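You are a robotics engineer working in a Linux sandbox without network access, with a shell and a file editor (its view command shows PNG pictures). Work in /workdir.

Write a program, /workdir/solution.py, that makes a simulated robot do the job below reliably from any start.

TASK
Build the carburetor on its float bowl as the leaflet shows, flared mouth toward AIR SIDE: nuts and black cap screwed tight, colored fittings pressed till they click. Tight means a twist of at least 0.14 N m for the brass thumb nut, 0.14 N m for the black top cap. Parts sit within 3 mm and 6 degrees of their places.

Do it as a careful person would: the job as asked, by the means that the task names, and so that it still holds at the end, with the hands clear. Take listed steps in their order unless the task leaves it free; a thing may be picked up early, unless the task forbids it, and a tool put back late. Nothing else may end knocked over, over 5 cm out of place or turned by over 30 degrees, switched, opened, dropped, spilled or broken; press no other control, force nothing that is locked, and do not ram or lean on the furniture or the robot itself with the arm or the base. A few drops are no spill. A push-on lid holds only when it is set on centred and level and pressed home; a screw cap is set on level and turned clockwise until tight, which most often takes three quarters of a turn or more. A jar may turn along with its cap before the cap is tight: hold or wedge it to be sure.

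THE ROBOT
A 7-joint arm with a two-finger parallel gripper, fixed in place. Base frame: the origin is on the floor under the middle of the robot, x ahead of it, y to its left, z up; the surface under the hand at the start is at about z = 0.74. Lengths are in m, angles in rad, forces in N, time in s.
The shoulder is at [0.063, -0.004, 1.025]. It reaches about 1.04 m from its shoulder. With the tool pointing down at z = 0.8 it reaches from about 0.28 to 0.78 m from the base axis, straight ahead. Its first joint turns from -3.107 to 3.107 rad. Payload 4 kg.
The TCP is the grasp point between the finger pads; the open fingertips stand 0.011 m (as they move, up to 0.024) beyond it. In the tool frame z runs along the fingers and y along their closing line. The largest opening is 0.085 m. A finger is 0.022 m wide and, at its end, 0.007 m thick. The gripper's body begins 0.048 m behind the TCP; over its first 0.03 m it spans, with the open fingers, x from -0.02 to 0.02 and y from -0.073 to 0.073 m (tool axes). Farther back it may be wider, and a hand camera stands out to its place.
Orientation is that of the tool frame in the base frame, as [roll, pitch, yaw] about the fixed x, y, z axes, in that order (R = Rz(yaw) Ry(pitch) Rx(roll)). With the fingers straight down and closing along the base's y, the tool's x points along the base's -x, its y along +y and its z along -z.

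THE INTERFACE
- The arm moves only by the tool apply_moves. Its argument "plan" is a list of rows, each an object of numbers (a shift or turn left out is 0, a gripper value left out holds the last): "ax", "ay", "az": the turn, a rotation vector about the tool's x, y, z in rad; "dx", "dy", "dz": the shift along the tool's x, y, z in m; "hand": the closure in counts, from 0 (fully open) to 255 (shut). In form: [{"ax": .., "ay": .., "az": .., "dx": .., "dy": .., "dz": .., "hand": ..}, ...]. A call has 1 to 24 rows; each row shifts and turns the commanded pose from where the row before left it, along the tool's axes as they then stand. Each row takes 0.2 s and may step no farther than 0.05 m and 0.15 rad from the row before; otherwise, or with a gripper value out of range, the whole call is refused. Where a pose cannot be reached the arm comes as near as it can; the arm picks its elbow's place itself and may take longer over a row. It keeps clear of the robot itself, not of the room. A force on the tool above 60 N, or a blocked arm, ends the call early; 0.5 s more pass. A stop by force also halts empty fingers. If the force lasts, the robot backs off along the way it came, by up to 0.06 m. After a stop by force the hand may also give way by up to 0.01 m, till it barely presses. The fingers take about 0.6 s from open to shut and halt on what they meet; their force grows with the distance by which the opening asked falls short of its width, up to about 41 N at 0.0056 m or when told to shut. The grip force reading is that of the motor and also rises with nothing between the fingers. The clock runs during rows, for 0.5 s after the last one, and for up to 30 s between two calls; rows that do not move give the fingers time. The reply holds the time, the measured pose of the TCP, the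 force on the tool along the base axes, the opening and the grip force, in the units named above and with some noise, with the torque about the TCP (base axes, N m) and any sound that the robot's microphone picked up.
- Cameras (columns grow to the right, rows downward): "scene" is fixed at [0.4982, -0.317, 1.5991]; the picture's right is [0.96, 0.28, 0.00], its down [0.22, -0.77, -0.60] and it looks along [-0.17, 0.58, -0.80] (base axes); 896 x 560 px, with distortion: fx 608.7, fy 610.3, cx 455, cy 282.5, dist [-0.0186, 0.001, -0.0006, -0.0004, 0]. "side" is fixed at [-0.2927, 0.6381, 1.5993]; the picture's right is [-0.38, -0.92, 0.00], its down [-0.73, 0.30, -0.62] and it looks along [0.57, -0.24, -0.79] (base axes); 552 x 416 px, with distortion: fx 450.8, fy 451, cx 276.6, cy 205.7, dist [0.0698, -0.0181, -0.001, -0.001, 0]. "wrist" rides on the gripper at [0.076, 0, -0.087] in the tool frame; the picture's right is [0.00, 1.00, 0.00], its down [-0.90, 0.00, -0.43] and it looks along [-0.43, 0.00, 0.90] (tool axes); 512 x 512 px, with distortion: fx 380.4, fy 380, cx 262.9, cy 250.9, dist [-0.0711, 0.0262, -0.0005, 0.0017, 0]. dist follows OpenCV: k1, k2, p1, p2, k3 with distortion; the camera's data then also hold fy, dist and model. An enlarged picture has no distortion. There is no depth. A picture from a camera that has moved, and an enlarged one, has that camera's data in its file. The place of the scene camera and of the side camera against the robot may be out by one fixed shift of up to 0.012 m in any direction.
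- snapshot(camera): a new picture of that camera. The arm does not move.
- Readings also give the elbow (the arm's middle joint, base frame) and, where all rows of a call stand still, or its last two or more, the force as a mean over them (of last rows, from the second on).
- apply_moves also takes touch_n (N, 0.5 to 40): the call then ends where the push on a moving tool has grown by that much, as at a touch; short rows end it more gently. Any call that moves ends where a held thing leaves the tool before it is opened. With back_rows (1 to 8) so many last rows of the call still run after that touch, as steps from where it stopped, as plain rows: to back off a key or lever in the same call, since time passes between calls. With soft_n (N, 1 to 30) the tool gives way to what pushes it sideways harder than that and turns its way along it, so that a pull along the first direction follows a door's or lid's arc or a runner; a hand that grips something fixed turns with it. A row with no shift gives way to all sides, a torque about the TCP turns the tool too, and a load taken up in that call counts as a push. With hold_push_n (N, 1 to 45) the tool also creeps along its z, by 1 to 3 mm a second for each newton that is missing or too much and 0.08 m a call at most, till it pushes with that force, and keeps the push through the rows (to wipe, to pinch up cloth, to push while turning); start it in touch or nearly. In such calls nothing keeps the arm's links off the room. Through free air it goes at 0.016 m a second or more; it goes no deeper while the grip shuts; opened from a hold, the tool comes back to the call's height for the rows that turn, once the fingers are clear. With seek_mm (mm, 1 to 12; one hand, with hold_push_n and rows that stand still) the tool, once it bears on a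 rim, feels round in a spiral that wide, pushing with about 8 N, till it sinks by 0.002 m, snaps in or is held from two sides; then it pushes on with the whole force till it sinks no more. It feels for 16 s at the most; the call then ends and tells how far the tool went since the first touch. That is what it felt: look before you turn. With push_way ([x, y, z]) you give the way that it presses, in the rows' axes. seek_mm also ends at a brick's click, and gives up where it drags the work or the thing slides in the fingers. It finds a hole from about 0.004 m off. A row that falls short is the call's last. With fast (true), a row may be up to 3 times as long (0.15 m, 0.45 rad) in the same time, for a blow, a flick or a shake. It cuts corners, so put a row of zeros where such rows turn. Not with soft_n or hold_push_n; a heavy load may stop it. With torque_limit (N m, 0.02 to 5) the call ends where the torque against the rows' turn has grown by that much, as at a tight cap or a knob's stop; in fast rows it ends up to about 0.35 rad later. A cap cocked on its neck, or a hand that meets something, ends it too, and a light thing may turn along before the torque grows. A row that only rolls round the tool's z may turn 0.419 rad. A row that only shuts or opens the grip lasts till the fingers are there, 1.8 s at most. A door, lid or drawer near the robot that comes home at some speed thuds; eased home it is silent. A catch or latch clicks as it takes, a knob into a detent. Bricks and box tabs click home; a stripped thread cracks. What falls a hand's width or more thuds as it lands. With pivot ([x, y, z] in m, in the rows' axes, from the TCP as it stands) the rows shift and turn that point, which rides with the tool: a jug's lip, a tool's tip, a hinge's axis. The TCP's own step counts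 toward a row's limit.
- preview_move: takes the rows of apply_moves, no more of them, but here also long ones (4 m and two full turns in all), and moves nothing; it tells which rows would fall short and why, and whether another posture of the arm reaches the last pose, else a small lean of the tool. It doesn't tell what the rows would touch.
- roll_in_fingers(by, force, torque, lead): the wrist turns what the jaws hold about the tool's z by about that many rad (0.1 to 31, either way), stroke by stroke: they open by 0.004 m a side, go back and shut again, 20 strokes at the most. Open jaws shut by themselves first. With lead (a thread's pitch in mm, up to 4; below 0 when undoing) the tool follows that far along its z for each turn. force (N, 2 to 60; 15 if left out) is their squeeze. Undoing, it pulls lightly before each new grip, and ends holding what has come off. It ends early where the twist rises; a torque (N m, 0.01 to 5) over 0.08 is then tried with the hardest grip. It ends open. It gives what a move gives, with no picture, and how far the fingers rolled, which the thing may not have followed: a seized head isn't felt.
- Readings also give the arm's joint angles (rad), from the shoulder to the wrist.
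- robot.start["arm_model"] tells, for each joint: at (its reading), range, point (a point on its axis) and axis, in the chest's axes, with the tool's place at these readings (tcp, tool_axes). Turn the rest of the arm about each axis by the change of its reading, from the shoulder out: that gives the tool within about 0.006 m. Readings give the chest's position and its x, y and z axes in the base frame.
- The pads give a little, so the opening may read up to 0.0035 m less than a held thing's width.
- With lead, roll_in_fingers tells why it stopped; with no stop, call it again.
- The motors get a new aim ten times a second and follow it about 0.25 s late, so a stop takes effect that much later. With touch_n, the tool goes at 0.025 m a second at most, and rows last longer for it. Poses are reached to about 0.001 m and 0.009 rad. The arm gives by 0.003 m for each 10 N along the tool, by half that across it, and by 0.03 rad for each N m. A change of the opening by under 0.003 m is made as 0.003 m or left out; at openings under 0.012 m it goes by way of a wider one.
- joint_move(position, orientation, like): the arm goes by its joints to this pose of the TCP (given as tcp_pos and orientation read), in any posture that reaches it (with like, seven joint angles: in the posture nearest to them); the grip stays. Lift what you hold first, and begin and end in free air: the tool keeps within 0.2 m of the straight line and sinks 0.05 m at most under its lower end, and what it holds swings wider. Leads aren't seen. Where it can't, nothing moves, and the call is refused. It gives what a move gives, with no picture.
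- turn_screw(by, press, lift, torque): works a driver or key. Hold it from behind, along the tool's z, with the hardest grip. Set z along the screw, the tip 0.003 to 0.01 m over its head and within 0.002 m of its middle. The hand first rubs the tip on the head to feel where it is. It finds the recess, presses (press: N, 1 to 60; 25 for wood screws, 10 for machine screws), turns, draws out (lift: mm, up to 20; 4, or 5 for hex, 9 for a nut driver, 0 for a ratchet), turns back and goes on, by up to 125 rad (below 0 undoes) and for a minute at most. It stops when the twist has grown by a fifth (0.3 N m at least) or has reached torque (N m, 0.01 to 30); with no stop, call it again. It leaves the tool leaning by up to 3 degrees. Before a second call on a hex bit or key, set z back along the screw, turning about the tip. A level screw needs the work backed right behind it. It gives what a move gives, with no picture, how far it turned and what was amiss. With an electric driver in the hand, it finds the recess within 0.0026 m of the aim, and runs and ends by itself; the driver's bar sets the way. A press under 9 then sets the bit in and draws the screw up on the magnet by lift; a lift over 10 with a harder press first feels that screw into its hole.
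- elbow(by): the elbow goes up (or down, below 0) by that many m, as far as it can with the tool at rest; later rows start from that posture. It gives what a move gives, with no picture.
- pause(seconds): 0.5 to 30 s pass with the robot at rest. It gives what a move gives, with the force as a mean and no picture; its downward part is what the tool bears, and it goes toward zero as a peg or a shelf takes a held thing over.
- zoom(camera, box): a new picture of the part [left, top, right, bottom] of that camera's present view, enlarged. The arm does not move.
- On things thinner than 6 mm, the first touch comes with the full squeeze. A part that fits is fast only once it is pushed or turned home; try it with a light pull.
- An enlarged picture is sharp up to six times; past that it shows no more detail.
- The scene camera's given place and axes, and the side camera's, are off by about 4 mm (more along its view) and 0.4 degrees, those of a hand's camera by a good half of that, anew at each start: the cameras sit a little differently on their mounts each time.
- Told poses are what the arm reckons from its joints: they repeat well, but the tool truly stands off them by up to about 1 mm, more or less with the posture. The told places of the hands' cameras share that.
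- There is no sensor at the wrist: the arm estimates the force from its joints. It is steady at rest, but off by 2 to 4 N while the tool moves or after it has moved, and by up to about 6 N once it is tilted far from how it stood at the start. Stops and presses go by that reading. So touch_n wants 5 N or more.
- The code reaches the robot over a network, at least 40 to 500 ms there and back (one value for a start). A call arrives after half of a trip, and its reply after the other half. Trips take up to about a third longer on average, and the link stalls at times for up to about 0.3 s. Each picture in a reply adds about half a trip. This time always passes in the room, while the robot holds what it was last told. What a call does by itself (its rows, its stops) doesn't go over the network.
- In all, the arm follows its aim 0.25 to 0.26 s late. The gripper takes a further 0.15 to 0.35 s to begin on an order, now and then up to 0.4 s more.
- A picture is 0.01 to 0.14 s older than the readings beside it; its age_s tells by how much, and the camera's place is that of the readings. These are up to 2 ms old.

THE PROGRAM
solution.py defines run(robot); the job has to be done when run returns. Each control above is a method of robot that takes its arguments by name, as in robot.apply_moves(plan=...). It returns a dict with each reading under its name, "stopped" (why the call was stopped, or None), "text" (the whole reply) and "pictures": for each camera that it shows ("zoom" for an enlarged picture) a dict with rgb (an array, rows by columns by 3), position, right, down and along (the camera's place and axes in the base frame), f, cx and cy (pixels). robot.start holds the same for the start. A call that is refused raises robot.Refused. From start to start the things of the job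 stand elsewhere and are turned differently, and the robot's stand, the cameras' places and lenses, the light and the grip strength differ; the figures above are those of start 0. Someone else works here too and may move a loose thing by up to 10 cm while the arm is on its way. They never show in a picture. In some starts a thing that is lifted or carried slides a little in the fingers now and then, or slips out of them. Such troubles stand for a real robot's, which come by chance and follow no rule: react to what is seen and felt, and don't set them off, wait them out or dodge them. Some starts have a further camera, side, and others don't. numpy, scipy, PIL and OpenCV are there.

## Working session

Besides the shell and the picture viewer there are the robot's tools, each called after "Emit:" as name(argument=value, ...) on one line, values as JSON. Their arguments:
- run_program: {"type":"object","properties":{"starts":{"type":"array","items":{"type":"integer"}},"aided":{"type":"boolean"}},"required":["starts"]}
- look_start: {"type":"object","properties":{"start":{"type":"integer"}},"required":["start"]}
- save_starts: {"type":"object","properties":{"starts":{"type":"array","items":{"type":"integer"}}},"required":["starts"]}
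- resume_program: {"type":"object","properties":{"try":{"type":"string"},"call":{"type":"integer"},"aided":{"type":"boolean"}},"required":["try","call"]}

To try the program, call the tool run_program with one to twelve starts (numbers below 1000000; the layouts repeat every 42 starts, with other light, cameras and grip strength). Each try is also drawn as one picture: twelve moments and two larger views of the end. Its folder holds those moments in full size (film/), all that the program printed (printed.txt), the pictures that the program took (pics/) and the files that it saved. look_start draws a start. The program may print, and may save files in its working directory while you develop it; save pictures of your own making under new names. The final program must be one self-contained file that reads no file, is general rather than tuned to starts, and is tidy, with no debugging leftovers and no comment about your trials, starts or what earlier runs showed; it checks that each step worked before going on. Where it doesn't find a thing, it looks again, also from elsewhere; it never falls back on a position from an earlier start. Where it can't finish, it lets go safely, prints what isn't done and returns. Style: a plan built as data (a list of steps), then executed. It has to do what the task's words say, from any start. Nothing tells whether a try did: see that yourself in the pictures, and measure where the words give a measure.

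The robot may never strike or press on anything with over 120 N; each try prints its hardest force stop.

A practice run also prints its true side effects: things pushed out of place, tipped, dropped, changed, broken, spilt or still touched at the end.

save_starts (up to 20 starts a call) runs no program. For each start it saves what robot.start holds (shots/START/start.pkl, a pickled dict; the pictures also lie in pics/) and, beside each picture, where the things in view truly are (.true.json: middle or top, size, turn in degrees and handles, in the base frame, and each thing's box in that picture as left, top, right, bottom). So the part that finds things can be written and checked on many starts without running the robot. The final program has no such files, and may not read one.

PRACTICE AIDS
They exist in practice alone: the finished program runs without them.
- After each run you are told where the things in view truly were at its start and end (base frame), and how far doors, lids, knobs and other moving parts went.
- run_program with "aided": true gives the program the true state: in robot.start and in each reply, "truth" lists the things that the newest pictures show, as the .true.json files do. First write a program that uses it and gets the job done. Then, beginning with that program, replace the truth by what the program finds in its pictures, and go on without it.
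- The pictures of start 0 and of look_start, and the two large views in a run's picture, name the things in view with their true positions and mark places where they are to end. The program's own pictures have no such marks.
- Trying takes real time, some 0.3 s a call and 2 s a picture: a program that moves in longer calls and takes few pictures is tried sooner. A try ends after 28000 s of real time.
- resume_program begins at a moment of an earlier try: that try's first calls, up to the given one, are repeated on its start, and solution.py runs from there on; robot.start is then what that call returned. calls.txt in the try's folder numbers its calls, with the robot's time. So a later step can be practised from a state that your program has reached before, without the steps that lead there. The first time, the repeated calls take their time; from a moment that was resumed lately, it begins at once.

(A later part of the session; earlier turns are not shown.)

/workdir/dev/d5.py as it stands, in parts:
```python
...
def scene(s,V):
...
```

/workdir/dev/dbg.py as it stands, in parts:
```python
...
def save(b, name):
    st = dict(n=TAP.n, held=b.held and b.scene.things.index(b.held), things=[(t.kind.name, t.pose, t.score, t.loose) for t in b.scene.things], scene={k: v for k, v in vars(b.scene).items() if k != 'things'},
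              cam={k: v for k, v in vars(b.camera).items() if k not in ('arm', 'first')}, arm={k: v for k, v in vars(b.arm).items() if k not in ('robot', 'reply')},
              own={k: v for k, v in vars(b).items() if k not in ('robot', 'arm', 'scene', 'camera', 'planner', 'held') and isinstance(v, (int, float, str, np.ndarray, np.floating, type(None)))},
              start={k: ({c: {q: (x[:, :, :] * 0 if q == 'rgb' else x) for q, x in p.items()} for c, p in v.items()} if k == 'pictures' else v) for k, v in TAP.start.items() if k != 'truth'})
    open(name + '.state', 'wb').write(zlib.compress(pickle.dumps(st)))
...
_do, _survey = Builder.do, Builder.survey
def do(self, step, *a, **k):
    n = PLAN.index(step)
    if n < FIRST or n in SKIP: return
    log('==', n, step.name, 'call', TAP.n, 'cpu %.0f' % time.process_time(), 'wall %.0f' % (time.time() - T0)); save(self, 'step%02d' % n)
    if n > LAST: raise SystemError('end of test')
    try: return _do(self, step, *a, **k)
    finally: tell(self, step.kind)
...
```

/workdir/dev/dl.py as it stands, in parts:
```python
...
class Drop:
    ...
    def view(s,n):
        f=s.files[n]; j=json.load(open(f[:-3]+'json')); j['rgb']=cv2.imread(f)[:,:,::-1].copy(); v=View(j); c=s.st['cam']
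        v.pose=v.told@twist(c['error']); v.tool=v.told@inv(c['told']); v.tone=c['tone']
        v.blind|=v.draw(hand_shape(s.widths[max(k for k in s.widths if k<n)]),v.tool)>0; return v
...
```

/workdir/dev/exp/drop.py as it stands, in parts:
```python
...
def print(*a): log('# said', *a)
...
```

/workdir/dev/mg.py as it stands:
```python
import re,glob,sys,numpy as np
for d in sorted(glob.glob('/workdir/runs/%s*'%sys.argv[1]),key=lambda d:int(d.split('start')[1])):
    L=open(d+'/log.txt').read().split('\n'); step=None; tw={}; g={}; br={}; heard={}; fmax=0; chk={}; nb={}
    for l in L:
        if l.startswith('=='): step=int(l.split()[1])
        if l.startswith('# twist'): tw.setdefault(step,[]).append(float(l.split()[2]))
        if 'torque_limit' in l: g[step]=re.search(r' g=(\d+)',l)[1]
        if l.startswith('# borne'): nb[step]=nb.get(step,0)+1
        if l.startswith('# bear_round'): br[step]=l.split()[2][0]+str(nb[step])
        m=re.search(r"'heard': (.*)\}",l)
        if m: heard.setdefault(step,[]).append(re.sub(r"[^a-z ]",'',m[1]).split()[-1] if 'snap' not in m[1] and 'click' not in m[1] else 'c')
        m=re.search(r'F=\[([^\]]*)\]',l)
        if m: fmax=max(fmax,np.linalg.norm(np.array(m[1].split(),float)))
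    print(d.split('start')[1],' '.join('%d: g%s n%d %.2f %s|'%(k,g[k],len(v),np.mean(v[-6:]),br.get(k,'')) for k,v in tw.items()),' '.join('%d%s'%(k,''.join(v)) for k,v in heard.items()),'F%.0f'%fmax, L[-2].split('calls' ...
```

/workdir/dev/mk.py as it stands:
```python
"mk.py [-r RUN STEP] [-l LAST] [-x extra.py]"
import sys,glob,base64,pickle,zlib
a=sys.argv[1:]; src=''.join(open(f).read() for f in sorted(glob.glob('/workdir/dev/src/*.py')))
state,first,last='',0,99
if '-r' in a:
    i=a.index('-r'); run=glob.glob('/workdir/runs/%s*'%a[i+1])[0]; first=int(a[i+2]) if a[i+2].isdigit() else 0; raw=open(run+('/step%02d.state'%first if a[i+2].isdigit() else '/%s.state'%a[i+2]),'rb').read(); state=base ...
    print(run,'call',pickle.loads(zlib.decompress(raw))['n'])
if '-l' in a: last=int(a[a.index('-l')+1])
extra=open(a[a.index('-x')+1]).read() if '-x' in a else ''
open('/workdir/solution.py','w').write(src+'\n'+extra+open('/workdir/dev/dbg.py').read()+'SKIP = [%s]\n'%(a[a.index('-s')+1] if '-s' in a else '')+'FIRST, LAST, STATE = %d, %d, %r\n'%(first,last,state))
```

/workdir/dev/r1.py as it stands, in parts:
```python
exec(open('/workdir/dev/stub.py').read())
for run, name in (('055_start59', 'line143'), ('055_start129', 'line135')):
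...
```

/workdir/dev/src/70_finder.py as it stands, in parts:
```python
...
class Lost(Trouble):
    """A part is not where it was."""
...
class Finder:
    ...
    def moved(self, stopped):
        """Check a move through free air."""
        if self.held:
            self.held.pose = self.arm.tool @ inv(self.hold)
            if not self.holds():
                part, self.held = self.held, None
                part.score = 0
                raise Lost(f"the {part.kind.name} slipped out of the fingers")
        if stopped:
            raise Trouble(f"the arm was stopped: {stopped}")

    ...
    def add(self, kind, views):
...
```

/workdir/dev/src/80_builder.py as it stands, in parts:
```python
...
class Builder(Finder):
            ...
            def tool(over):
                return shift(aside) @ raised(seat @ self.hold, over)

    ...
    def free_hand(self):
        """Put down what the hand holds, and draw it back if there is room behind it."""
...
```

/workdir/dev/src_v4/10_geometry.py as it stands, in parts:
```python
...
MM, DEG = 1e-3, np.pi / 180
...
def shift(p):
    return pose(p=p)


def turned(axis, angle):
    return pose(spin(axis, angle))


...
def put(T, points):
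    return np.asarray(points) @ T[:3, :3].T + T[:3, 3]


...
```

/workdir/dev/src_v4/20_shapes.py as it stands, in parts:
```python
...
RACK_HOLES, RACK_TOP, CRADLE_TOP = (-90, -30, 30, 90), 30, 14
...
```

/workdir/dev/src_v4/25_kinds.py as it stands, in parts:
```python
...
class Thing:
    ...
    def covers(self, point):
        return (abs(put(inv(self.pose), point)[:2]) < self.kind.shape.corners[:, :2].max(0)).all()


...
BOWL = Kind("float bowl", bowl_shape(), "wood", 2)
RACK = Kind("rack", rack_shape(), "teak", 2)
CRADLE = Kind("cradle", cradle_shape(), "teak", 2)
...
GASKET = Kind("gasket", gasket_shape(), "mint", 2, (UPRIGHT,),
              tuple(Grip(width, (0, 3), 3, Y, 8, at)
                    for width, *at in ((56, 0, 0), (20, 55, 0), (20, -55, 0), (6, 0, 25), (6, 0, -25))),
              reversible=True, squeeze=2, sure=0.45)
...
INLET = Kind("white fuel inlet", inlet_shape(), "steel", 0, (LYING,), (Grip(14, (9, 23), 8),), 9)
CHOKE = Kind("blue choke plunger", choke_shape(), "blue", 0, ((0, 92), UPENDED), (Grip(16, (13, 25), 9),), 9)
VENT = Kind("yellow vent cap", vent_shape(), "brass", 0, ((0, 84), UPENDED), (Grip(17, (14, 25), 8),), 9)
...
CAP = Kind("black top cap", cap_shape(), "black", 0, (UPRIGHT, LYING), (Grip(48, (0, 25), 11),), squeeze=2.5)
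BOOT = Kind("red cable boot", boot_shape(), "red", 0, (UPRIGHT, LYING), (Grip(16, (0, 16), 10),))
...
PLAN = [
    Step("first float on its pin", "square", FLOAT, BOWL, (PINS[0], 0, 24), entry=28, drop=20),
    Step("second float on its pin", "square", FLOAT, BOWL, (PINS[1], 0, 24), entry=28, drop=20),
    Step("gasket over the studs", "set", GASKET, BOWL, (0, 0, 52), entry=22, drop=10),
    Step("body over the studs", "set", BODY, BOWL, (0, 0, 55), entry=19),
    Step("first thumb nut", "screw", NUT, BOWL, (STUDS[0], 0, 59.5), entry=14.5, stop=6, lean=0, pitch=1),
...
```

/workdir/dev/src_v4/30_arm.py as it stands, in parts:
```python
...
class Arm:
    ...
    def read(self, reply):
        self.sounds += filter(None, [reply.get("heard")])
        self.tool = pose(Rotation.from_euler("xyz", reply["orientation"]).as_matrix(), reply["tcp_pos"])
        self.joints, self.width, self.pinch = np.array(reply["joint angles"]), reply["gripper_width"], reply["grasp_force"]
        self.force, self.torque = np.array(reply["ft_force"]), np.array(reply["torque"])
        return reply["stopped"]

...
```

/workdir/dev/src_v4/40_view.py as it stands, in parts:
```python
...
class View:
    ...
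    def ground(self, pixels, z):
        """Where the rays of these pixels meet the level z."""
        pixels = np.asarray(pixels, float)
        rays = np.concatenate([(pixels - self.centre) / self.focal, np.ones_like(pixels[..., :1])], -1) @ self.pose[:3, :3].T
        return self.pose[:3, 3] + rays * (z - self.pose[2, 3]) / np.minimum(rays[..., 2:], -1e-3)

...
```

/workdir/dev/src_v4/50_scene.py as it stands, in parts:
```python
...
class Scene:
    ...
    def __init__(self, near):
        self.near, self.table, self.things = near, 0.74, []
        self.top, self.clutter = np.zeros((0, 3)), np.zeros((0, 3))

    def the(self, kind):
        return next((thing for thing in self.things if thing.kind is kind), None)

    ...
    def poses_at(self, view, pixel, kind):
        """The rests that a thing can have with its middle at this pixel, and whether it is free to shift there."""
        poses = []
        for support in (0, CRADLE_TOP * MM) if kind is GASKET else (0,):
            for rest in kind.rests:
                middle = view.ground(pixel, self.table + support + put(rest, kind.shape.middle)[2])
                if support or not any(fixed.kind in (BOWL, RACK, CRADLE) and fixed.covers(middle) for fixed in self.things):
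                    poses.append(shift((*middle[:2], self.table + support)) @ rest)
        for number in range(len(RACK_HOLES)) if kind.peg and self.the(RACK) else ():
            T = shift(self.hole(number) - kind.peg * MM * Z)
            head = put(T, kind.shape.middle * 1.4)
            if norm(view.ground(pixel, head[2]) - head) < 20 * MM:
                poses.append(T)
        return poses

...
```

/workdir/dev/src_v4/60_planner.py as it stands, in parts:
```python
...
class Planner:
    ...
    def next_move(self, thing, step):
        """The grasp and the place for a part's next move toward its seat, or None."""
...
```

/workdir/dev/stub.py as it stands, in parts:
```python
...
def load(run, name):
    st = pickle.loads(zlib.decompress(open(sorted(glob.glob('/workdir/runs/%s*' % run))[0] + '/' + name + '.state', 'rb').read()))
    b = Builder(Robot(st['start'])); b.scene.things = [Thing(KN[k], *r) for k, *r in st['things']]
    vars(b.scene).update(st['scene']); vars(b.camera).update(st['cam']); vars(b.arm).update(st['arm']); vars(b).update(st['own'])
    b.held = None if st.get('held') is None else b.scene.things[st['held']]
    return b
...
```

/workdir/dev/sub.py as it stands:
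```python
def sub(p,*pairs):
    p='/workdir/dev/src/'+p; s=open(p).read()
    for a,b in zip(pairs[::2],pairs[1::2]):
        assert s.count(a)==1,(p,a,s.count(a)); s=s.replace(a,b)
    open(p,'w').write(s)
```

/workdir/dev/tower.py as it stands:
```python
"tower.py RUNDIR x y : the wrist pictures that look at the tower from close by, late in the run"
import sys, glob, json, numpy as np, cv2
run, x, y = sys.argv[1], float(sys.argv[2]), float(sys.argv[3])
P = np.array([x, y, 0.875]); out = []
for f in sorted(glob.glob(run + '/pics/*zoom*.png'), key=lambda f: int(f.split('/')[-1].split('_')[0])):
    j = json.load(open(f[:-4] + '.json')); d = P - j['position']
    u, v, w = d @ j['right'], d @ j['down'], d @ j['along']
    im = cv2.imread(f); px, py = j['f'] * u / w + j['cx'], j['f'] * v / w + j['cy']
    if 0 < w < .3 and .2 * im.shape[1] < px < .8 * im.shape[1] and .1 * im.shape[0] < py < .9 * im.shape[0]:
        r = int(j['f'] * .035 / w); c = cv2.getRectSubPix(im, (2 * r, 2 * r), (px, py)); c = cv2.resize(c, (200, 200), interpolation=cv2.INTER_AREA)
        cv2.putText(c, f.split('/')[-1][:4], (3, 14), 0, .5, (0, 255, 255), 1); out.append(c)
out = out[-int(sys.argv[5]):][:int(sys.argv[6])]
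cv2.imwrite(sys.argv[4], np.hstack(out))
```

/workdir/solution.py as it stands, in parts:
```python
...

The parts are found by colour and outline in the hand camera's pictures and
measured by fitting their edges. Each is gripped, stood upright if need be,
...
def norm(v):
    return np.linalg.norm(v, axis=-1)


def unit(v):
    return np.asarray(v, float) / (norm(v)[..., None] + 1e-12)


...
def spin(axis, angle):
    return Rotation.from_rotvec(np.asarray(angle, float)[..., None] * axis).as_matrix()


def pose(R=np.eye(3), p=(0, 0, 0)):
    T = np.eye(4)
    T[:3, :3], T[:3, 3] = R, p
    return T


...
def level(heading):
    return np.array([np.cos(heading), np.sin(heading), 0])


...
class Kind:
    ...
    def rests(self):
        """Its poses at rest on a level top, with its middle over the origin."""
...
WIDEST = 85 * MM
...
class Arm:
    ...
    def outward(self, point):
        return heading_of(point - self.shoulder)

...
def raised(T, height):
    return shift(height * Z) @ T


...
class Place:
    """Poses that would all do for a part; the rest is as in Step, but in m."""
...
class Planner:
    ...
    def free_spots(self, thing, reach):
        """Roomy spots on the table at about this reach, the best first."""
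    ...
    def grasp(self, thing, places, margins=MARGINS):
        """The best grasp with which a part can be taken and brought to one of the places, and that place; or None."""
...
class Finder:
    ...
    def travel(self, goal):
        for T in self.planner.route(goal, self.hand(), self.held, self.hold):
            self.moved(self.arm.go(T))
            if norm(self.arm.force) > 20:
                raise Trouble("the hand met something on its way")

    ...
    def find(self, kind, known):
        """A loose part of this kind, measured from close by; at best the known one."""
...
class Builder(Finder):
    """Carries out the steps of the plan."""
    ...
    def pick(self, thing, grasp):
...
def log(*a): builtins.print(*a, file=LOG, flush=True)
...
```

```bash
cd /workdir && ls dev/src; sed -n '/^class Grasp/,/def fingertips_on/p' dev/src/6*.py
```

```text
10_geometry.py
20_shapes.py
25_kinds.py
30_arm.py
40_view.py
50_scene.py
60_planner.py
70_finder.py
80_builder.py
class Grasp:
    """The tool's pose in a part's frame. Grasps with the same key differ by a turn about a round part's axis only.

    give: how much narrower the part can get by turning between the shutting fingers.
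    """
    pose: np.ndarray
    width: float
    lean: float = 0
    cost: float = 0
    key: tuple = ()
    give: float = 0


@cache
def grasps_of(kind):
    grasps = []
    for rank, grip in enumerate(kind.grips):
        first, last = grip.zone
        stretch = np.linspace(first, last, 41)
        lines = [level(k * 15 * DEG) for k in range(24)] if grip.across is None else [grip.across, -grip.across]
        for lean, height, past in product(range(-180, 180, 15), np.arange(first - 6.5, last + 6, 1.5), (-2.5, -1.2, 0, 2.5, 4, 6)):
            sin, cos = np.sin(lean * DEG), np.cos(lean * DEG)
            if past and abs(sin) < 0.6:
                continue
            behind_tip, aside = (stretch - height) * cos + past, (stretch - height) * sin
            covered = (behind_tip > 1.2) & (behind_tip < 36) & (abs(aside) < 10)
            bite = covered.mean() * (last - first)
            if bite < 0.5 * grip.bite or bite > grip.bite + 12:
                continue
            cost = 1.5 * max(1 - bite / grip.bite, 0) + 0.03 * max(bite - grip.bite, 0) + 0.3 * bool(rank) + 0.6 * bool(grip.at[1])
            cost += 0.5 * max(1 - behind_tip[covered].mean() / grip.depth, 0)
            if abs(sin) > 0.6:
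                cost += 0.02 * abs(stretch[covered].mean() - np.clip(kind.shape.middle[2] / MM, first, last))
            for number, line in enumerate(lines):
                ahead = np.cross(line, Z)
                along = sin * ahead - cos * Z
                point = np.c_[ahead, line, Z] @ (*grip.at, height) * MM + (past * MM - fingertip(grip.width * MM)) * along
                key = (rank, lean, height, past, number if kind.sides == 1 else 0)
                grasps.append(Grasp(pose(np.c_[np.cross(line, along), line, along], point), grip.width * MM, abs(lean), cost, key))
    length = 2 * kind.shape.middle[2]
    for along, line, past in product(AROUND[:, :3, 0], (Z, -Z), (0, 2, 4, 6)) if kind.sides == 0 else ():
        point = length / 2 * Z + (past * MM - fingertip(length)) * along
        tool = pose(np.c_[np.cross(line, along), line, along], point)
        grasps.append(Grasp(tool, length, 90, 1.4 - 0.15 * past, ("ends", past, line[2])))
    return grasps


def squared(thing):
    """The same thing in the frame that suits planning: the upper end up if both are alike, y level if it is round."""
    T, kind = thing.pose, thing.kind
    if kind.reversible and T[2, 2] < -0.3:
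        T = reversed_pose(kind, T)
    if kind.sides == 0 and abs(T[2, 2]) < 0.9:
        side = unit(np.cross(Z, T[:3, 2]))
        T = pose(np.c_[np.cross(side, T[:3, 2]), side, T[:3, 2]], T[:3, 3])
    return T


def reversed_pose(kind, T):
    return T @ shift(2 * kind.shape.middle[2] * Z) @ turned(X, np.pi)


@dataclass
class Place:
    """Poses that would all do for a part; the rest is as in Step, but in m."""
    poses: np.ndarray
    entry: float = 0
    stop: float = 0
    drop: float = 0
    lean: float = 180
    screwed: bool = False
    onto: Thing = None


class Planner:
    def __init__(self, arm, scene):
        self.arm, self.scene = arm, scene

    def seat(self, step):
        onto = self.scene.the(step.onto)
        poses = onto.pose @ shift(np.array(step.seat) * MM) @ AROUND[::24 // (step.kind.sides or 24)]
        return Place(poses, step.entry * MM, step.stop * MM, step.drop * MM, step.lean, step.way == "screw", onto)

    def free_spots(self, thing, reach):
        """Roomy spots on the table at about this reach, the best first."""
        spots = self.scene.top[self.scene.on_table(self.scene.top, 0.06)]
        off = abs(norm((spots - self.arm.shoulder)[:, :2]) - reach)
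        spots, off = spots[off < 0.13], off[off < 0.13]
        room = cKDTree(Space(self.scene, thing).points[:, :2]).query(spots[:, :2])[0]
        order = np.argsort(0.3 * off + 0.03 * norm(spots - thing.middle) - np.minimum(room, 0.11))
        chosen = []
        for spot, free in zip(spots[order], room[order]):
            if free > thing.kind.shape.reach + 0.015 and all(norm(spot - other) > 0.08 for other in chosen):
                chosen.append(np.r_[spot[:2], self.scene.table])
        return chosen[:4]

    def leads_on(self, thing, T, places):
        """Whether a part at this pose could be taken on to one of the places with room to spare."""
        present, thing.pose = thing.pose, T
        onward = self.grasp(thing, places, MARGINS[:1])
        thing.pose = present
        return onward is not None

    def upright_places(self, thing, seat):
        """Places to stand a part up from which it can go to its seat, the best first."""
        kind, rack, places = thing.kind, self.scene.the(RACK), []
        for number in (1, 2, 3) if 0 < kind.peg < 20 else (0,) if kind.peg else ():
            hole = self.scene.hole(number)
            if all(norm((other.middle - hole)[:2]) > 15 * MM for other in self.scene.things if other is not rack):
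                places.append(Place(shift(hole - kind.peg * MM * Z) @ AROUND, kind.peg * MM, drop=0.5 * kind.peg * MM, onto=rack))
        for spot in self.free_spots(thing, 0.52) if UPRIGHT in kind.tilts else ():
            facing = shift(spot) @ turned(Z, self.arm.outward(spot)) @ AROUND @ kind.rests[0]
            places += [Place(facing, drop=MM)] if kind.sides == 0 else [Place(T[None]) for T in facing[::6]]
        return (place for place in places if self.leads_on(thing, place.poses[0], [seat]))

    def lying_places(self, thing, seat):
        """Places to lay a part down from which it can go to its seat or be stood up."""
        rests = [rest for rest in thing.kind.rests if abs(rest[2, 2]) < 0.5]
        for rest, spot, aside in product(rests, self.free_spots(thing, 0.6), (0, -45, 45, -90, 90)):
            T = shift(spot) @ turned(Z, self.arm.outward(spot) + np.pi + aside * DEG - heading_of(rest[:3, 2])) @ rest
            if self.leads_on(thing, T, chain([seat], self.upright_places(thing, seat))):
                yield Place(T @ AROUND if thing.kind.sides == 0 else T[None], drop=5 * MM)

    def next_move(self, thing, step):
        """The grasp and the place for a part's next move toward its seat, or None."""
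        seat = self.seat(step)
        for margins in (MARGINS[:2], MARGINS[2:]):
            for places in ([seat], islice(self.upright_places(thing, seat), 4), islice(self.lying_places(thing, seat), 4)):
                if move := self.grasp(thing, places, margins):
                    return move
            if move := self.pinch(thing, margins[-1]):
                return move
        return None

    def arcs(self, T, width, space, margin, rise=0.0):
        """The free turns of the hand about its own axis here that will do for screwing: the first pose and the angle of each."""
        middle = T @ turned(Z, self.arm.solve(T)[0][0, 6])
        angles = np.arange(-150, 151, 10) * DEG
        hand = releasing_shape(width)
        poses = [middle @ turned(Z, angle) for angle in angles]
        free = [reached and space.clear([P], hand, margin) and self.arm.reaches(raised(P, rise))[0]
                for P, reached in zip(poses, self.arm.reaches(poses))]
        runs = [run for run, in ndimage.find_objects(ndimage.label(free)[0])]
        return [(poses[run.start], np.ptp(angles[run])) for run in runs if np.ptp(angles[run]) > 35 * DEG]

    def delivery(self, place, hold, width, space, margin):
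        """The part's pose at a place for this hold (the tool in the part's frame), and how far over it the hand stays clear."""
        tools = place.poses @ hold
        over = np.array([raised(T, place.entry + 15 * MM) for T in tools])
        cost = self.arm.solve(tools)[1] + self.arm.solve(over)[1] + np.where(tools[:, 2, 2] < -0.3, 0, np.inf)
        hand = releasing_shape(width)
        if place.screwed and np.isfinite(cost.min()):
            arcs = self.arcs(tools[cost.argmin()], width, space, margin, place.entry + 15 * MM)
            return (max(arcs, key=lambda arc: round(arc[1], 2))[0] @ inv(hold), 0) if arcs else None
        for k in np.argsort(cost)[:np.isfinite(cost).sum()]:
            if space.clear([raised(tools[k], place.drop), over[k], backed(over[k], 30 * MM)], hand, margin):
                height = place.drop
                while height > 0 and space.clear([raised(tools[k], max(height - MM, 0))], hand, min(margin, 1.5 * MM)):
                    height = max(height - MM, 0)
                return place.poses[k], height
        return None

    def fingertips_on(self, part):
```

```bash
cd /workdir && cat dev/stub.py; sed -n '1,/^class Scene/p' dev/src/50_scene.py; sed -n '/^class Space/,$p' dev/src/50_scene.py; sed -n '1,/^class Grasp/p' dev/src/60_planner.py; grep -n "def needle_shape" -A16 dev/src/20_shapes.py
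```

```text
"offline Builder from a saved state"
exec(open('/workdir/dev/rl.py').read())
class Robot:
    class Refused(Exception): pass
    def __init__(s, start): s.start = start
def load(run, name):
    st = pickle.loads(zlib.decompress(open(sorted(glob.glob('/workdir/runs/%s*' % run))[0] + '/' + name + '.state', 'rb').read()))
    b = Builder(Robot(st['start'])); b.scene.things = [Thing(KN[k], *r) for k, *r in st['things']]
    vars(b.scene).update(st['scene']); vars(b.camera).update(st['cam']); vars(b.arm).update(st['arm']); vars(b).update(st['own'])
    b.held = None if st.get('held') is None else b.scene.things[st['held']]
    return b
def goto(b, T):
    b.arm.aim = b.arm.tool = T; b.arm.joints = b.arm.solve(T)[0][0]


# ---------------------------------------------------------- what stands where

FARTHEST = 1.0


def grown(mask, pixels):
    size = 2 * max(int(round(pixels)), 1) + 1
    return cv2.dilate(mask.astype(np.uint8), cv2.getStructuringElement(cv2.MORPH_ELLIPSE, (size, size))) > 0


def explained(view, things):
    """The pixels that show these things or the hand."""
    known = view.blind > 0
    for thing in things:
        shape, depth = thing.kind.shape, view.depth(thing.middle)
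        beyond_frame = (abs(view.pixels(thing.middle) - view.size / 2) - view.size / 2).max()
        if depth > 0.03 and beyond_frame < 2 * shape.reach * view.focal / depth:
            layer = view.draw(shape, thing.pose)
            known |= grown(layer > 0, max(3 * MM, 0.04 * shape.reach) * view.focal / depth) & np.any(
                [view.colours[colour] for colour in shape.colours if colour in view.colours], axis=0)
            if not any(colour in ("teak", "wood") for colour in shape.colours):
                known |= grown(layer > 0, 2 * MM * view.focal / depth) & ~view.colours["mint"]
    return known


class Outline:
    """Compares a kind's coloured outline with one spot of a picture."""

    def __init__(self, view, kind, point, play, others):
        self.shape = kind.shape
        radius = 1.15 * self.shape.reach + play
        count = int(np.clip(2 * radius / (0.8 * MM), 64, 160))
        self.view, self.pixel = view.patch(point, radius, count), 2 * radius / count
        self.play = max(int(play / self.pixel), 1)
        self.free = ~explained(self.view, others)
        self.masks = {number + 1: self.view.colours[colour] & self.free
                      for number, colour in enumerate(self.shape.colours) if colour in self.view.colours}

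    def match(self, T):
        """How well it matches at best near this pose (0 to 1), the share of it in sight, and the pixel of its middle."""
        def overlap(mask, stencil):
            inner = stencil[self.play:-self.play, self.play:-self.play]
            return cv2.matchTemplate(mask.astype(np.float32), inner.astype(np.float32), cv2.TM_CCORR)

        layer = self.view.draw(self.shape, T)
        if "mirror" in self.shape.colours and abs(T[2, 2]) < 0.5:  # lying, it mirrors the room instead of the table
            layer[layer > 0] = 1 + self.shape.colours.index("dusk")
        inside = np.isin(layer, list(self.masks))
        rim = grown(inside, max(4 * MM, 0.15 * self.shape.reach) / self.pixel) & (layer == 0)
        hit = sum(overlap(mask, layer == number) for number, mask in self.masks.items())
        sight, whole = overlap(self.free, inside), inside.sum() + 1
        score = hit / (0.7 * sight + 0.3 * whole + overlap(np.any(list(self.masks.values()), axis=0), rim))
        row, column = np.unravel_index(score.argmax(), score.shape)
        return score[row, column], sight[row, column] / whole, self.view.pixels(put(T, self.shape.middle)) + (column, row) - self.play

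    def centroid(self):
        """The pixel in the middle of all that has the kind's colours."""
        return np.vstack([self.view.size / 2, np.argwhere(np.any(list(self.masks.values()), axis=0))[:, ::-1]]).mean(0)

    def settle(self, T):
        """The score and the pose of the best match, with the thing shifted on its level."""
        score, _, pixel = self.match(T)
        middle = put(T, self.shape.middle)
        return score, shift(self.view.ground(pixel, middle[2]) - middle) @ T


def swung(T, shape, angle):
    """The pose turned about the upright through the shape's middle."""
    return about(put(T, shape.middle), Z, angle) @ T


def perches(thing, views, others):
    """The poses that match the views best, of all that a thing can have when it leans or lies on something."""
    kind, middle, random = thing.kind, thing.middle, np.random.default_rng(0)
    for play in (25 * MM, 15 * MM, 10 * MM):
        outlines = [Outline(view, kind, middle, play, others) for view in views]
        middle = crossing([outline.view for outline in outlines], [outline.centroid() for outline in outlines], middle)
    turns = Rotation.random(600 if kind.sides else 150, random).as_matrix()
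    for play, keep, spread in ((20 * MM, 12, 12), (10 * MM, 8, 6), (8 * MM, 4, 3), (6 * MM, 4, 0)):
        outlines, found = [Outline(view, kind, middle, play, others) for view in views], []
        for R in turns:
            scores, _, pixels = zip(*(outline.match(pose(R, middle - R @ kind.shape.middle)) for outline in outlines))
            point = crossing([outline.view for outline in outlines], pixels, middle)
            miss = max(norm(outline.view.pixels(point) - pixel) * outline.pixel for outline, pixel in zip(outlines, pixels))
            found.append((np.mean(scores) / (1 + (2 * miss / play) ** 2), R, point))
        found = sorted(found, key=lambda entry: -entry[0])[:keep]
        middle = found[0][2]
        turns = [spin(random.normal(size=3), spread * DEG * bool(k)) @ R for _, R, _ in found for k in range(12)]
    return [pose(R, point - R @ kind.shape.middle) for _, R, point in found]


class Scene:


# ------------------------------------------------------- grasps and free ways

HOVER, SPARE = 65 * MM, 11 * MM
MARGINS = (5 * MM, 2.5 * MM, 0.8 * MM)
AROUND = np.array([turned(Z, k * 15 * DEG) for k in range(24)])
FLIGHTS = ((0.1, 1), (0.16, 1), (0.16, 0.45), (0.22, 1), (0.22, 0.45), (0.36, 1), (0.36, 0.45))  # height and farthest reach
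SIDESTEPS = [shift(far * level(k * 45 * DEG) + up * Z) for far, up, k in product((0.04, 0.09), (0.01, 0.04), range(8))]


def raised(T, height):
    return shift(height * Z) @ T


def backed(T, distance):
    return T @ shift(-distance * Z)


def lowest(shape, T):
    return put(T, shape.corners)[:, 2].min()


class Space:
    """What the hand has to keep clear of."""

    def __init__(self, scene, without=None):
        flat = without and without.kind is GASKET  # to take it off the table, the fingertips have to touch that
        self.floor = scene.table + (-1.5 if flat else 0.8) * MM
        skins = [put(thing.pose, thing.kind.shape.skin) for thing in scene.others(without)]
        self.points = np.vstack([scene.clutter, *skins]).astype(np.float32)

    def gap(self, T, hand, enough):
        """The least distance between the hand at this pose and the things, up to enough."""
        corners = put(T, hand.corners)
        low, high = (corners.min(0) - enough).astype(np.float32), (corners.max(0) + enough).astype(np.float32)
        near = self.points[self.points[:, 2] > low[2]]
        for k in (0, 1):
            near = near[(near[:, k] > low[k]) & (near[:, k] < high[k])]
        near = put(inv(T), near)
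        near = near[((near > hand.corners.min(0) - enough) & (near < hand.corners.max(0) + enough)).all(1)]
        for low, high, _ in hand.blocks if len(near) else ():
            enough = min(enough, norm(np.maximum(np.maximum(low - near, near - high), 0)).min())
        return enough

    def clear(self, poses, hand, margin):
        return all(lowest(hand, T) > self.floor and self.gap(T, hand, margin) >= margin for T in poses)


@dataclass
class Grasp:
106:def needle_shape():
107-    return Shape().lathe("brass", (1.35, 0), (1.35, 54.5), (5, 54.5), (5, 66)).rings((1, 0.3), (4.9, 54.7), (4.8, 65.7))
108-
109-
110-def spring_shape():
111-    s = Shape()
112-    for x, y, _ in 9 * circle(Z, 24):
113-        s.lathe("wire", (1.1, 0), (1.1, 23), at=(x, y), outlined=False)
114-    return s.lathe("air", (10.1, 0), (10.1, 22)).rings((10.1, 1), (10.1, 22.7), (8.5, 23))
115-
116-
117-def cap_shape():
118-    s = Shape().lathe("black", (23.8, 0), (23.8, 25)).lathe("brass", (4, 25), (4, 35), (3, 36))
119-    return s.rings((23.7, 0.7), (23.6, 25), (3, 36))
120-
121-
122-def boot_shape():
```

```bash
cd /workdir && cat dev/rl.py; cat > dev/t_up.py <<'EOF'
exec(open('/workdir/dev/stub.py').read())
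import time
for kind, stepno, tilt in ((CHOKE, 7, (0, 180)), (VENT, 8, (0, 180)), (CAP, 12, (0, 153)), (INLET, 6, (0, 90)), (BOOT, 13, (0, 107))):
  for where in ('table', 'cradle', 'board'):
    b = load('062_start215', 'step%02d' % min(stepno, 7)); sc = b.scene
    t = next(t for t in sc.things if t.kind is kind and t.loose)
    T = turned(Y, tilt[1] * DEG); rest = shift(-np.r_[put(T, kind.shape.middle)[:2], put(T, kind.shape.corners)[:, 2].min()]) @ T
    p = {'table': np.array([.5, .22, sc.table]), 'cradle': put(sc.the(CRADLE).pose, [0, 0.008, .004]), 'board': put(sc.the(BOWL).pose, [0.05, -0.03, .018])}[where]
    if where == 'board' and kind is CAP: continue
    t.pose = shift(p) @ rest
    t0 = time.time(); m = b.planner.next_move(t, PLAN[stepno])
    print(kind.name, where, m and (m[0].key, m[1].onto and m[1].onto.kind.name, 'up %.1f' % m[1].poses[0][2, 2]), '%.0fs' % (time.time() - t0))
EOF
python3 dev/t_up.py
```

```text
"load a run: views by Tap number"
import glob,pickle,json,zlib,numpy as np,cv2,os,re
exec(''.join(open(f).read() for f in sorted(glob.glob('/workdir/dev/src/*.py'))))
np.set_printoptions(precision=2,suppress=True,linewidth=200)
KN = {k.name: k for k in list(globals().values()) if isinstance(k, Kind)}
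class Run:
    def __init__(s,name):
        s.dir=sorted(glob.glob('/workdir/runs/%s*'%name))[0]; s.fits=pickle.load(open(s.dir+'/fits.pkl','rb'))
        s.js={f:json.load(open(f)) for f in glob.glob(s.dir+'/pics/*.json') if 'true' not in f and ('zoom' in f or 'wrist' in f)}
        s.poses={n:P for f in s.fits for n,P in f[5]}
        calls=[l.split() for l in open(s.dir+'/calls.txt') if l[0].isdigit()]
        txt=open(s.dir+'/log.txt').read(); logged={int(x) for x in re.findall(r'^  (\d+) ',txt,re.M)}; last=int(re.findall(r'calls (\d+)',txt)[-1])
        s.shots=[n for n in range(min(logged),last+1) if n not in logged]
        s.files=sorted(glob.glob(s.dir+'/pics/*.png'),key=lambda f:int(os.path.basename(f).split('_')[0]))
        s.files=[f for f in s.files if not os.path.basename(f).startswith('000')]; s.files=s.files[-len(s.shots):]
    def file(s,n): return s.files[s.shots.index(n)-len(s.shots)]
    def view(s,n):
        f=s.file(n); j=json.load(open(f[:-3]+'json')); j['rgb']=cv2.imread(f)[:,:,::-1].copy(); v=View(j)
        if n in s.poses: v.pose=s.poses[n]
        return v
    def state(s,name): return pickle.loads(zlib.decompress(open(s.dir+'/'+name+'.state','rb').read()))
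def overlay(v,shape,T,col=(0,255,255)):
    im=v.rgb[:,:,::-1].copy(); sp,_=shape.edges(put(inv(T),v.pose[:3,3]))
    for p in v.pixels(put(T,sp)): cv2.circle(im,tuple(np.round(p*16).astype(int).tolist()),24,col,-1,cv2.LINE_AA,4)
    return im
blue choke plunger table ((0, -135, np.float64(12.5), 6, 0), None, 'up -0.0') 11s
blue choke plunger cradle ((0, -135, np.float64(11.0), 6, 0), None, 'up -0.0') 14s
blue choke plunger board None 68s
yellow vent cap table ((0, 120, np.float64(10.5), 6, 0), None, 'up 0.1') 3s
yellow vent cap cradle ((0, -150, np.float64(19.5), 0, 0), None, 'up 0.1') 8s
yellow vent cap board None 67s
black top cap table ((0, -120, np.float64(5.5), 4, 0), None, 'up 0.0') 18s
black top cap cradle ((0, 105, np.float64(1.0), 6, 0), None, 'up 0.0') 10s
white fuel inlet table ((0, -60, np.float64(16.0), 0, 0), 'rack', 'up 1.0') 4s
white fuel inlet cradle (('ends', 2, np.float64(1.0)), None, 'up 0.0') 6s
white fuel inlet board None 83s
red cable boot table ((0, -105, np.float64(16.0), 6, 0), None, 'up 0.0') 10s
red cable boot cradle ((0, -60, np.float64(5.5), -1.2, 0), 'black top cap', 'up 1.0') 6s
red cable boot board None 80s
```

```bash
cd /workdir && python3 - <<'EOF'
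import sys
sys.path.insert(0,'dev')
from sub import sub
sub('50_scene.py', '''FARTHEST = 1.0
''', '''FARTHEST = 1.0
LEDGES = {BOWL: 18, RACK: RACK_TOP, CRADLE: 4}  # the height at which a fallen part lies on them
''', '''        self.near, self.table, self.things = near, 0.74, []
''', '''        self.near, self.table, self.things, self.fallen = near, 0.74, [], set()
''', '''        """The rests that a thing can have with its middle at this pixel, and whether it is free to shift there."""
        poses = []
        for support in (0, CRADLE_TOP * MM) if kind is GASKET else (0,):
            for rest in kind.rests:
                middle = view.ground(pixel, self.table + support + put(rest, kind.shape.middle)[2])
                if support or not any(fixed.kind in (BOWL, RACK, CRADLE) and fixed.covers(middle) for fixed in self.things):
                    poses.append(shift((*middle[:2], self.table + support)) @ rest)
''', '''        """The poses at rest that a thing can have with its middle at this pixel."""
        poses = []
        for height in (0, CRADLE_TOP) if kind is GASKET else (0, *LEDGES.values()) if kind in self.fallen else (0,):
            for rest in kind.rests:
                middle = view.ground(pixel, self.table + height * MM + put(rest, kind.shape.middle)[2])
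                ledge = max(LEDGES.get(thing.kind, 0) * thing.covers(middle) for thing in self.things) if self.things else 0
                if height in (ledge, CRADLE_TOP):
                    poses.append(shift((*middle[:2], self.table + height * MM)) @ rest)
''')
sub('50_scene.py', '''                ledge = max(LEDGES.get(thing.kind, 0) * thing.covers(middle) for thing in self.things) if self.things else 0
''', '''                ledge = next((LEDGES[thing.kind] for thing in self.things if thing.kind in LEDGES and thing.covers(middle)), 0)
''')
sub('70_finder.py', '''                part.score = 0
                raise Lost(f"the {part.kind.name} slipped''', '''                part.score = 0
                self.scene.fallen.add(part.kind)
                raise Lost(f"the {part.kind.name} slipped''')
EOF
python3 - <<'EOF'
import re
p='/workdir/dev/dbg.py'; s=open(p).read()
s=s.replace("scene={k: v for k, v in vars(b.scene).items() if k != 'things'}","scene={k: v for k, v in vars(b.scene).items() if k not in ('things', 'fallen')}")
open(p,'w').write(s)
EOF
python3 dev/mk.py -r 062_start215 7 -l 7
```

```text
/workdir/runs/062_start215 call 694
```

Emit:
resume_program(try="062_start215", call=694)

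```text
start 215: the program ran to its end; ended at 1623 s after 134 calls; force stops 0; side effects: none; picture: runs/063_start215/film.png
truly, at the start (base frame, m): black float middle [0.46, -0.085, 0.752], turned -82.0 degrees; black float middle [0.334, -0.007, 0.752], turned -139.0 degrees; green bowl gasket middle [0.38, 0.33, 0.755], turned -90.0 degrees; carburetor body middle [0.483, 0.119, 0.779], turned -169.0 degrees; throttle slide middle [0.362, -0.225, 0.769], turned 15.0 degrees; brass jet needle middle [0.551, -0.181, 0.778], turned -90.0 degrees; slide spring middle [0.44, -0.392, 0.752], turned -54.0 degrees; brass thumb nut middle [0.441, -0.007, 0.751], turned 156.0 degrees; brass thumb nut middle [0.345, 0.154, 0.751], turned -126.0 degrees; black top cap middle [0.525, -0.477, 0.758], turned 64.0 degrees; red cable boot middle [0.486, -0.139, 0.748], turned 55.0 degrees; blue choke plunger middle [0.623, -0.163, 0.748], turned 175.0 degrees; yellow vent cap middle [0.55, -0.3, 0.773], turned -90.0 degrees; white fuel inlet middle [0.55, -0.36, 0.779], turned -90.0 degrees
truly, at the end (base frame, m): black float middle [0.55, 0.002, 0.776], turned -90.0 degrees; black float middle [0.55, -0.032, 0.776], turned -91.0 degrees; green bowl gasket middle [0.55, -0.015, 0.793], turned 90.0 degrees; carburetor body middle [0.548, -0.015, 0.834], turned -90.0 degrees; throttle slide middle [0.362, -0.225, 0.769], turned 15.0 degrees; brass jet needle middle [0.551, -0.181, 0.778], turned -90.0 degrees; slide spring middle [0.44, -0.392, 0.752], turned -54.0 degrees; brass thumb nut middle [0.55, -0.079, 0.815], turned -163.0 degrees; brass thumb nut middle [0.55, 0.049, 0.815], turned -98.0 degrees; black top cap middle [0.525, -0.477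, 0.758], turned 64.0 degrees; red cable boot middle [0.486, -0.139, 0.748], turned 55.0 degrees; blue choke plunger middle [0.586, -0.015, 0.859], turned 53.0 degrees; yellow vent cap middle [0.55, -0.3, 0.773], turned -90.0 degrees; white fuel inlet middle [0.529, -0.043, 0.848], turned 2.0 degrees; carburetor leaflet middle [0.717, 0.23, 0.873], turned -88.0 degrees; tip-up leaflet middle [0.771, -0.255, 0.873], turned 90.0 degrees
Done: first float on its pin
Done: second float on its pin
Done: gasket over the studs
Done: body over the studs
Done: first thumb nut
Done: second thumb nut
Done: white inlet in the side boss
blue choke in the rear boss: the blue choke plunger slipped out of the fingers
Done: blue choke in the rear boss
```

```bash
cd /workdir; grep "^#\|thud\|click\|snap" runs/063_start215/log.txt | cut -c1-170 | grep -v "hold\|onto\|confirm\|# off" | head -30; python3 dev/mg.py 062; python3 dev/tower.py runs/062_start208 0.505 0.485 dev/a.png 14 8; grep -A3 "^# check" runs/062_start208/log.txt | grep "check\|==" | head -8
```

```text
# examine blue choke plunger [(0.84, 0.96, -0.0), (0.84, 0.96, -0.0), (0.15, 0.4, -1.0), (0.06, 0.37, -0.0), (0.05, 0.38, -0.0)] 0.84 0.96
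# grasp (0, 90, 12.5, 4, 0) 0
  713 joint {} z=189.2 F=[ 0.3 -0.5  0. ] tz=-0.010 w=8.1 g=0 the held thing left the tool {'heard': 'thud'}
# trouble the blue choke plunger slipped out of the fingers
# examine blue choke plunger [(0.3, 0.53, -0.0), (0.3, 0.53, -0.0), (0.19, 0.53, -1.0), (0.03, 0.43, -0.0), (0.04, 0.38, -0.0)] 0.30 0.53
# perched 0.80 0.98 -0.39 12.17
# perched 0.80 0.99 -0.39 12.17
# perched 0.80 0.98 -0.39 12.17
# perched 0.80 0.99 -0.39 12.17
# grasp (0, -105, 26.0, 4, 0) 0
# over 0.30
# examine blue choke plunger [(0.82, 0.95, -0.0), (0.82, 0.95, -0.0), (0.14, 0.37, -1.0), (0.04, 0.35, -0.0), (0.04, 0.36, -0.0)] 0.82 0.95
# grasp (0, -45, 14.0, -1.2, 0) 0
# over 5.17
# examine blue choke plunger [(0.84, 0.93, 1.0), (0.28, 0.44, -0.0), (0.19, 0.54, -1.0), (0.84, 0.94, 1.0), (0.07, 0.27, -0.0)] 0.84 0.94
# grasp (0, 0, 14.0, 0, 0) 0
# over 1.96
# pressed [ 0.3 -0.1  1.4] [-0.2  0.3  0.7] []
# pressed [0.3 0.1 1.3] [-0.2 -0.4  6.3] []
# pressed [0.3 0.  1.2] [-0.9  0.5 11. ] []
  825 apply {'n': 1} z=155.4 F=[-2.3  0.8 15. ] tz=-0.080 w=0.0 g=33  {'heard': 'snap'}
# pressed [-0.  -0.2 -0. ] [-2.3  0.8 15. ] ['snap']
# check 0.94 [-0.1  0.4  1.2 -0.7 -0.7 -0. ]
cpu 29 calls 827 wall 1884 {'joint_move': array([ 41., 112.,   0.]), 'zoom': array([32., 20., 32.]), 'apply_moves': array([ 51., 123.,   0.]), 'snapshot': array([9., 6., 
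208 4: g43 n6 0.23 | 5: g43 n6 0.20 | 12: g20 n6 0.34 | 6c 7c 8c 13c F27 cpu 118 
209 4: g28 n6 0.18 T2| 5: g28 n8 0.16 T2| 12: g5 n6 0.31 | 6c 7c 8c 13c F28 cpu 103 
210 4: g40 n6 0.27 T2| 5: g40 n6 0.22 T2| 12: g19 n8 0.18 | 6c 7c 8c 13c F27 cpu 141 
211 4: g35 n10 0.19 T2| 5: g35 n6 0.27 T2| 12: g21 n6 0.27 | 6c 7c 8c 13c F29 cpu 129 
212 4: g40 n7 0.15 T2| 5: g40 n28 0.15 T2| 12: g18 n6 0.30 | 6c 7c 8c 13c F29 cpu 126 
213 4: g36 n9 0.16 T2| 5: g36 n10 0.15 T2| 12: g18 n6 0.29 | 6c 7c 8c 13c F28 cpu 119 
214 4: g42 n7 0.15 | 5: g43 n6 0.22 | 12: g18 n6 0.34 | 6c 7c 8c 13c F27 cpu 135 
215 4: g42 n6 0.19 | 5: g44 n6 0.26 | 6c 7thud F28 cpu 112 
216 4: g42 n6 0.22 T2| 5: g41 n8 0.15 T4| 12: g17 n6 0.26 | 6c 7c 8c 13c F26 cpu 115 
217 4: g43 n6 0.21 | 5: g43 n6 0.27 | 12: g15 n6 0.35 | 6c 7c 8c 13c F27 cpu 119 
218 4: g33 n6 0.21 T2| 5: g32 n9 0.15 T2| 12: g18 n6 0.26 | 6c 7c 8c 13c F28 cpu 117 
219 4: g24 n6 0.19 T2| 5: g25 n6 0.19 T2| 12: g19 n6 0.28 | 6c 7c 8c 13c F28 cpu 109 
# check 0.89 [ 0.2  1.   0.2 -1.9  1.7  2.4]
== 1 second float on its pin call 66 cpu 61 wall 448
# check 0.93 [-0.3  0.4  0.2  1.5 -0.4 -0.4]
== 2 gasket over the studs call 96 cpu 63 wall 505
# check 0.94 [-0.1 -0.6  0.5 -0.1 -0.   0.2]
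== 3 body over the studs call 121 cpu 65 wall 557
# check 0.87 [-0.2  0.4  0.2 -0.1 -0.1 -0. ]
== 4 first thumb nut call 150 cpu 67 wall 618
```

```bash
cd /workdir && cat > dev/x_ledge.py <<'EOF'
def experiment(self):
    self.arm.read(TAP.r.start); self.arm.aim = self.arm.tool; self.arm.opening = 8 * MM
    t = self.scene.the(CHOKE); t.score = 0; t.pose = shift(self.arm.tool[:3, 3] - t.middle) @ t.pose
    self.scene.fallen.add(CHOKE); self.free_hand(); _do(self, PLAN[7])
EOF
python3 dev/mk.py -r 062_start215 7 -x dev/x_ledge.py
```

```text
/workdir/runs/062_start215 call 694
```

Emit:
resume_program(try="062_start215", call=713)

```text
start 215: the program ran to its end; ended at 1490 s after 62 calls; force stops 0; side effects: carb choke on the floor; picture: runs/064_start215/film.png
truly, at the start (base frame, m): black float middle [0.46, -0.085, 0.752], turned -82.0 degrees; black float middle [0.334, -0.007, 0.752], turned -139.0 degrees; green bowl gasket middle [0.38, 0.33, 0.755], turned -90.0 degrees; carburetor body middle [0.483, 0.119, 0.779], turned -169.0 degrees; throttle slide middle [0.362, -0.225, 0.769], turned 15.0 degrees; brass jet needle middle [0.551, -0.181, 0.778], turned -90.0 degrees; slide spring middle [0.44, -0.392, 0.752], turned -54.0 degrees; brass thumb nut middle [0.441, -0.007, 0.751], turned 156.0 degrees; brass thumb nut middle [0.345, 0.154, 0.751], turned -126.0 degrees; black top cap middle [0.525, -0.477, 0.758], turned 64.0 degrees; red cable boot middle [0.486, -0.139, 0.748], turned 55.0 degrees; blue choke plunger middle [0.623, -0.163, 0.748], turned 175.0 degrees; yellow vent cap middle [0.55, -0.3, 0.773], turned -90.0 degrees; white fuel inlet middle [0.55, -0.36, 0.779], turned -90.0 degrees
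truly, at the end (base frame, m): green bowl gasket middle [0.55, -0.015, 0.793], turned 90.0 degrees; carburetor body middle [0.548, -0.015, 0.834], turned -90.0 degrees; throttle slide middle [0.362, -0.225, 0.769], turned 15.0 degrees; brass jet needle middle [0.551, -0.181, 0.778], turned -90.0 degrees; slide spring middle [0.44, -0.392, 0.752], turned -54.0 degrees; brass thumb nut middle [0.55, -0.079, 0.815], turned -163.0 degrees; brass thumb nut middle [0.55, 0.049, 0.815], turned -98.0 degrees; black top cap middle [0.525, -0.477, 0.758], turned 64.0 degrees; red cable boot middle [0.486, -0.139, 0.748], turned 55.0 degrees; blue choke plunger middle [0.801, 1.712, 0.008], turned 11.0 degrees; yellow vent cap middle [0.55, -0.3, 0.773], turned -90.0 degrees; white fuel inlet middle [0.529, -0.043, 0.848], turned 2.0 degrees
Stopped: the blue choke plunger was not found. Not done: first float on its pin; second float on its pin; gasket over the studs; body over the studs; first thumb nut; second thumb nut; white inlet in the side boss; blue choke in the rear boss; yellow vent in the front boss; slide in the tower; needle in the slide; spring in the slide; black cap on the tower; red boot on the cap.
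```

View /workdir/dev/a.png

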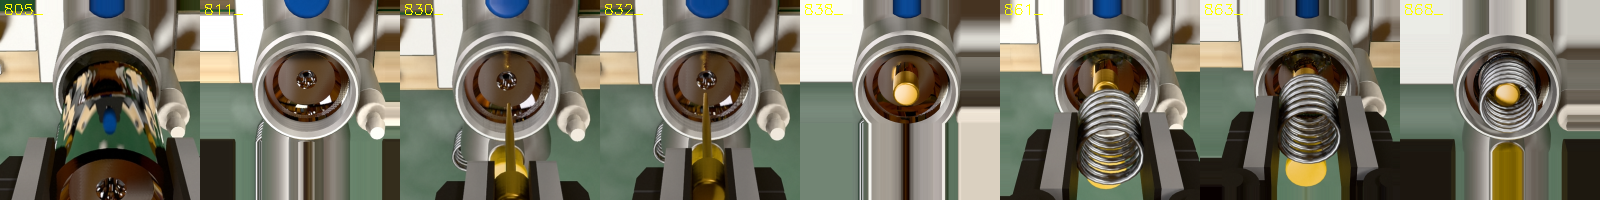

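```bash
cd /workdir && cat > dev/x_fling.py <<'EOF'
def fling(self):
    rng = np.random.default_rng(int(self.scene.table * 1e7) % 1000)
    gone = set()
    for rnd in range(3):
        for n, stepno in enumerate((7, 4, 13, 11, 9, 8)):
            step = PLAN[stepno]; kind = step.kind
            if kind in gone: continue
            speed = (0.3, 0.08, 0.0)[(rnd + n) % 3]
            try:
                part = self.find(kind, None)
                lying = Place(np.array([raised(part.pose, 0.1)]))
                move = self.planner.grasp(part, [lying]) or self.planner.next_move(part, step)
                self.pick(part, move[0])
                spot = self.planner.free_spots(part, 0.55)[0]
                mid = level(self.heading) * 0.52
                way = unit(np.cross(Z, spot)) * np.sign(np.cross(spot, mid)[2])
                R = spin(Z, self.arm.outward(spot) - self.arm.outward(self.arm.aim[:3, 3])) @ self.arm.aim[:3, :3]
                T = pose(R, spot + 0.18 * Z - way * speed * 0.2 * 4)
                self.travel(T)
                d = R.T @ way * min(speed * 0.2, 0.06)
                rows = [dict(dx=d[0], dy=d[1], dz=d[2]) for _ in range(6)]
                rows[2]['hand'] = max(0, round(255 * (1 - (self.grip + 0.015) / WIDEST)))
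                self.arm.read(self.robot.apply_moves(plan=[{k: float(v) if k != 'hand' else v for k, v in r.items()} for r in rows], fast=True))
                self.arm.aim = self.arm.tool; self.arm.opening = self.grip + 0.015; self.held = None
                self.robot.pause(seconds=6)
                tr = [t for cam in self.robot.start['pictures'] if cam != 'wrist' for t in self.robot.snapshot(camera=cam).get('truth', [])]
                name = kind.name.split()[-1]
                others = [t.middle for t in self.scene.others(part) if t.kind is kind]
                c = [np.array(t['centre']) for t in tr if t['name'].split()[-1] == name and t['name'].split()[-2] == kind.name.split()[-2] and all(norm(np.array(t['centre']) - o) > 0.02 for o in others)]
                log('FLING', kind.name, 'speed', speed, 'up %.1f' % part.pose[2, 2], 'went', '%.2f z %.3f' % (norm((c[0] - spot)[:2]), c[0][2]) if c else 'unseen')
                self.scene.fallen.add(kind)
                if c and c[0][2] > 0.7: part.pose = shift(c[0] - put(kind.rests[0], kind.shape.middle)) @ kind.rests[0]; part.score = 0.5
                else: part.score = 0
            except (Trouble, TypeError, self.robot.Refused) as e:
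                log('FLING', kind.name, 'trouble', e); gone.add(kind); self.free_hand()
    raise SystemError
_plain_survey = Builder.survey
def _fling_survey(self):
    _plain_survey(self); fling(self)
Builder.survey = _fling_survey
EOF
python3 dev/mk.py -x dev/x_fling.py && python3 -m py_compile solution.py
```

```text
(no output)
```

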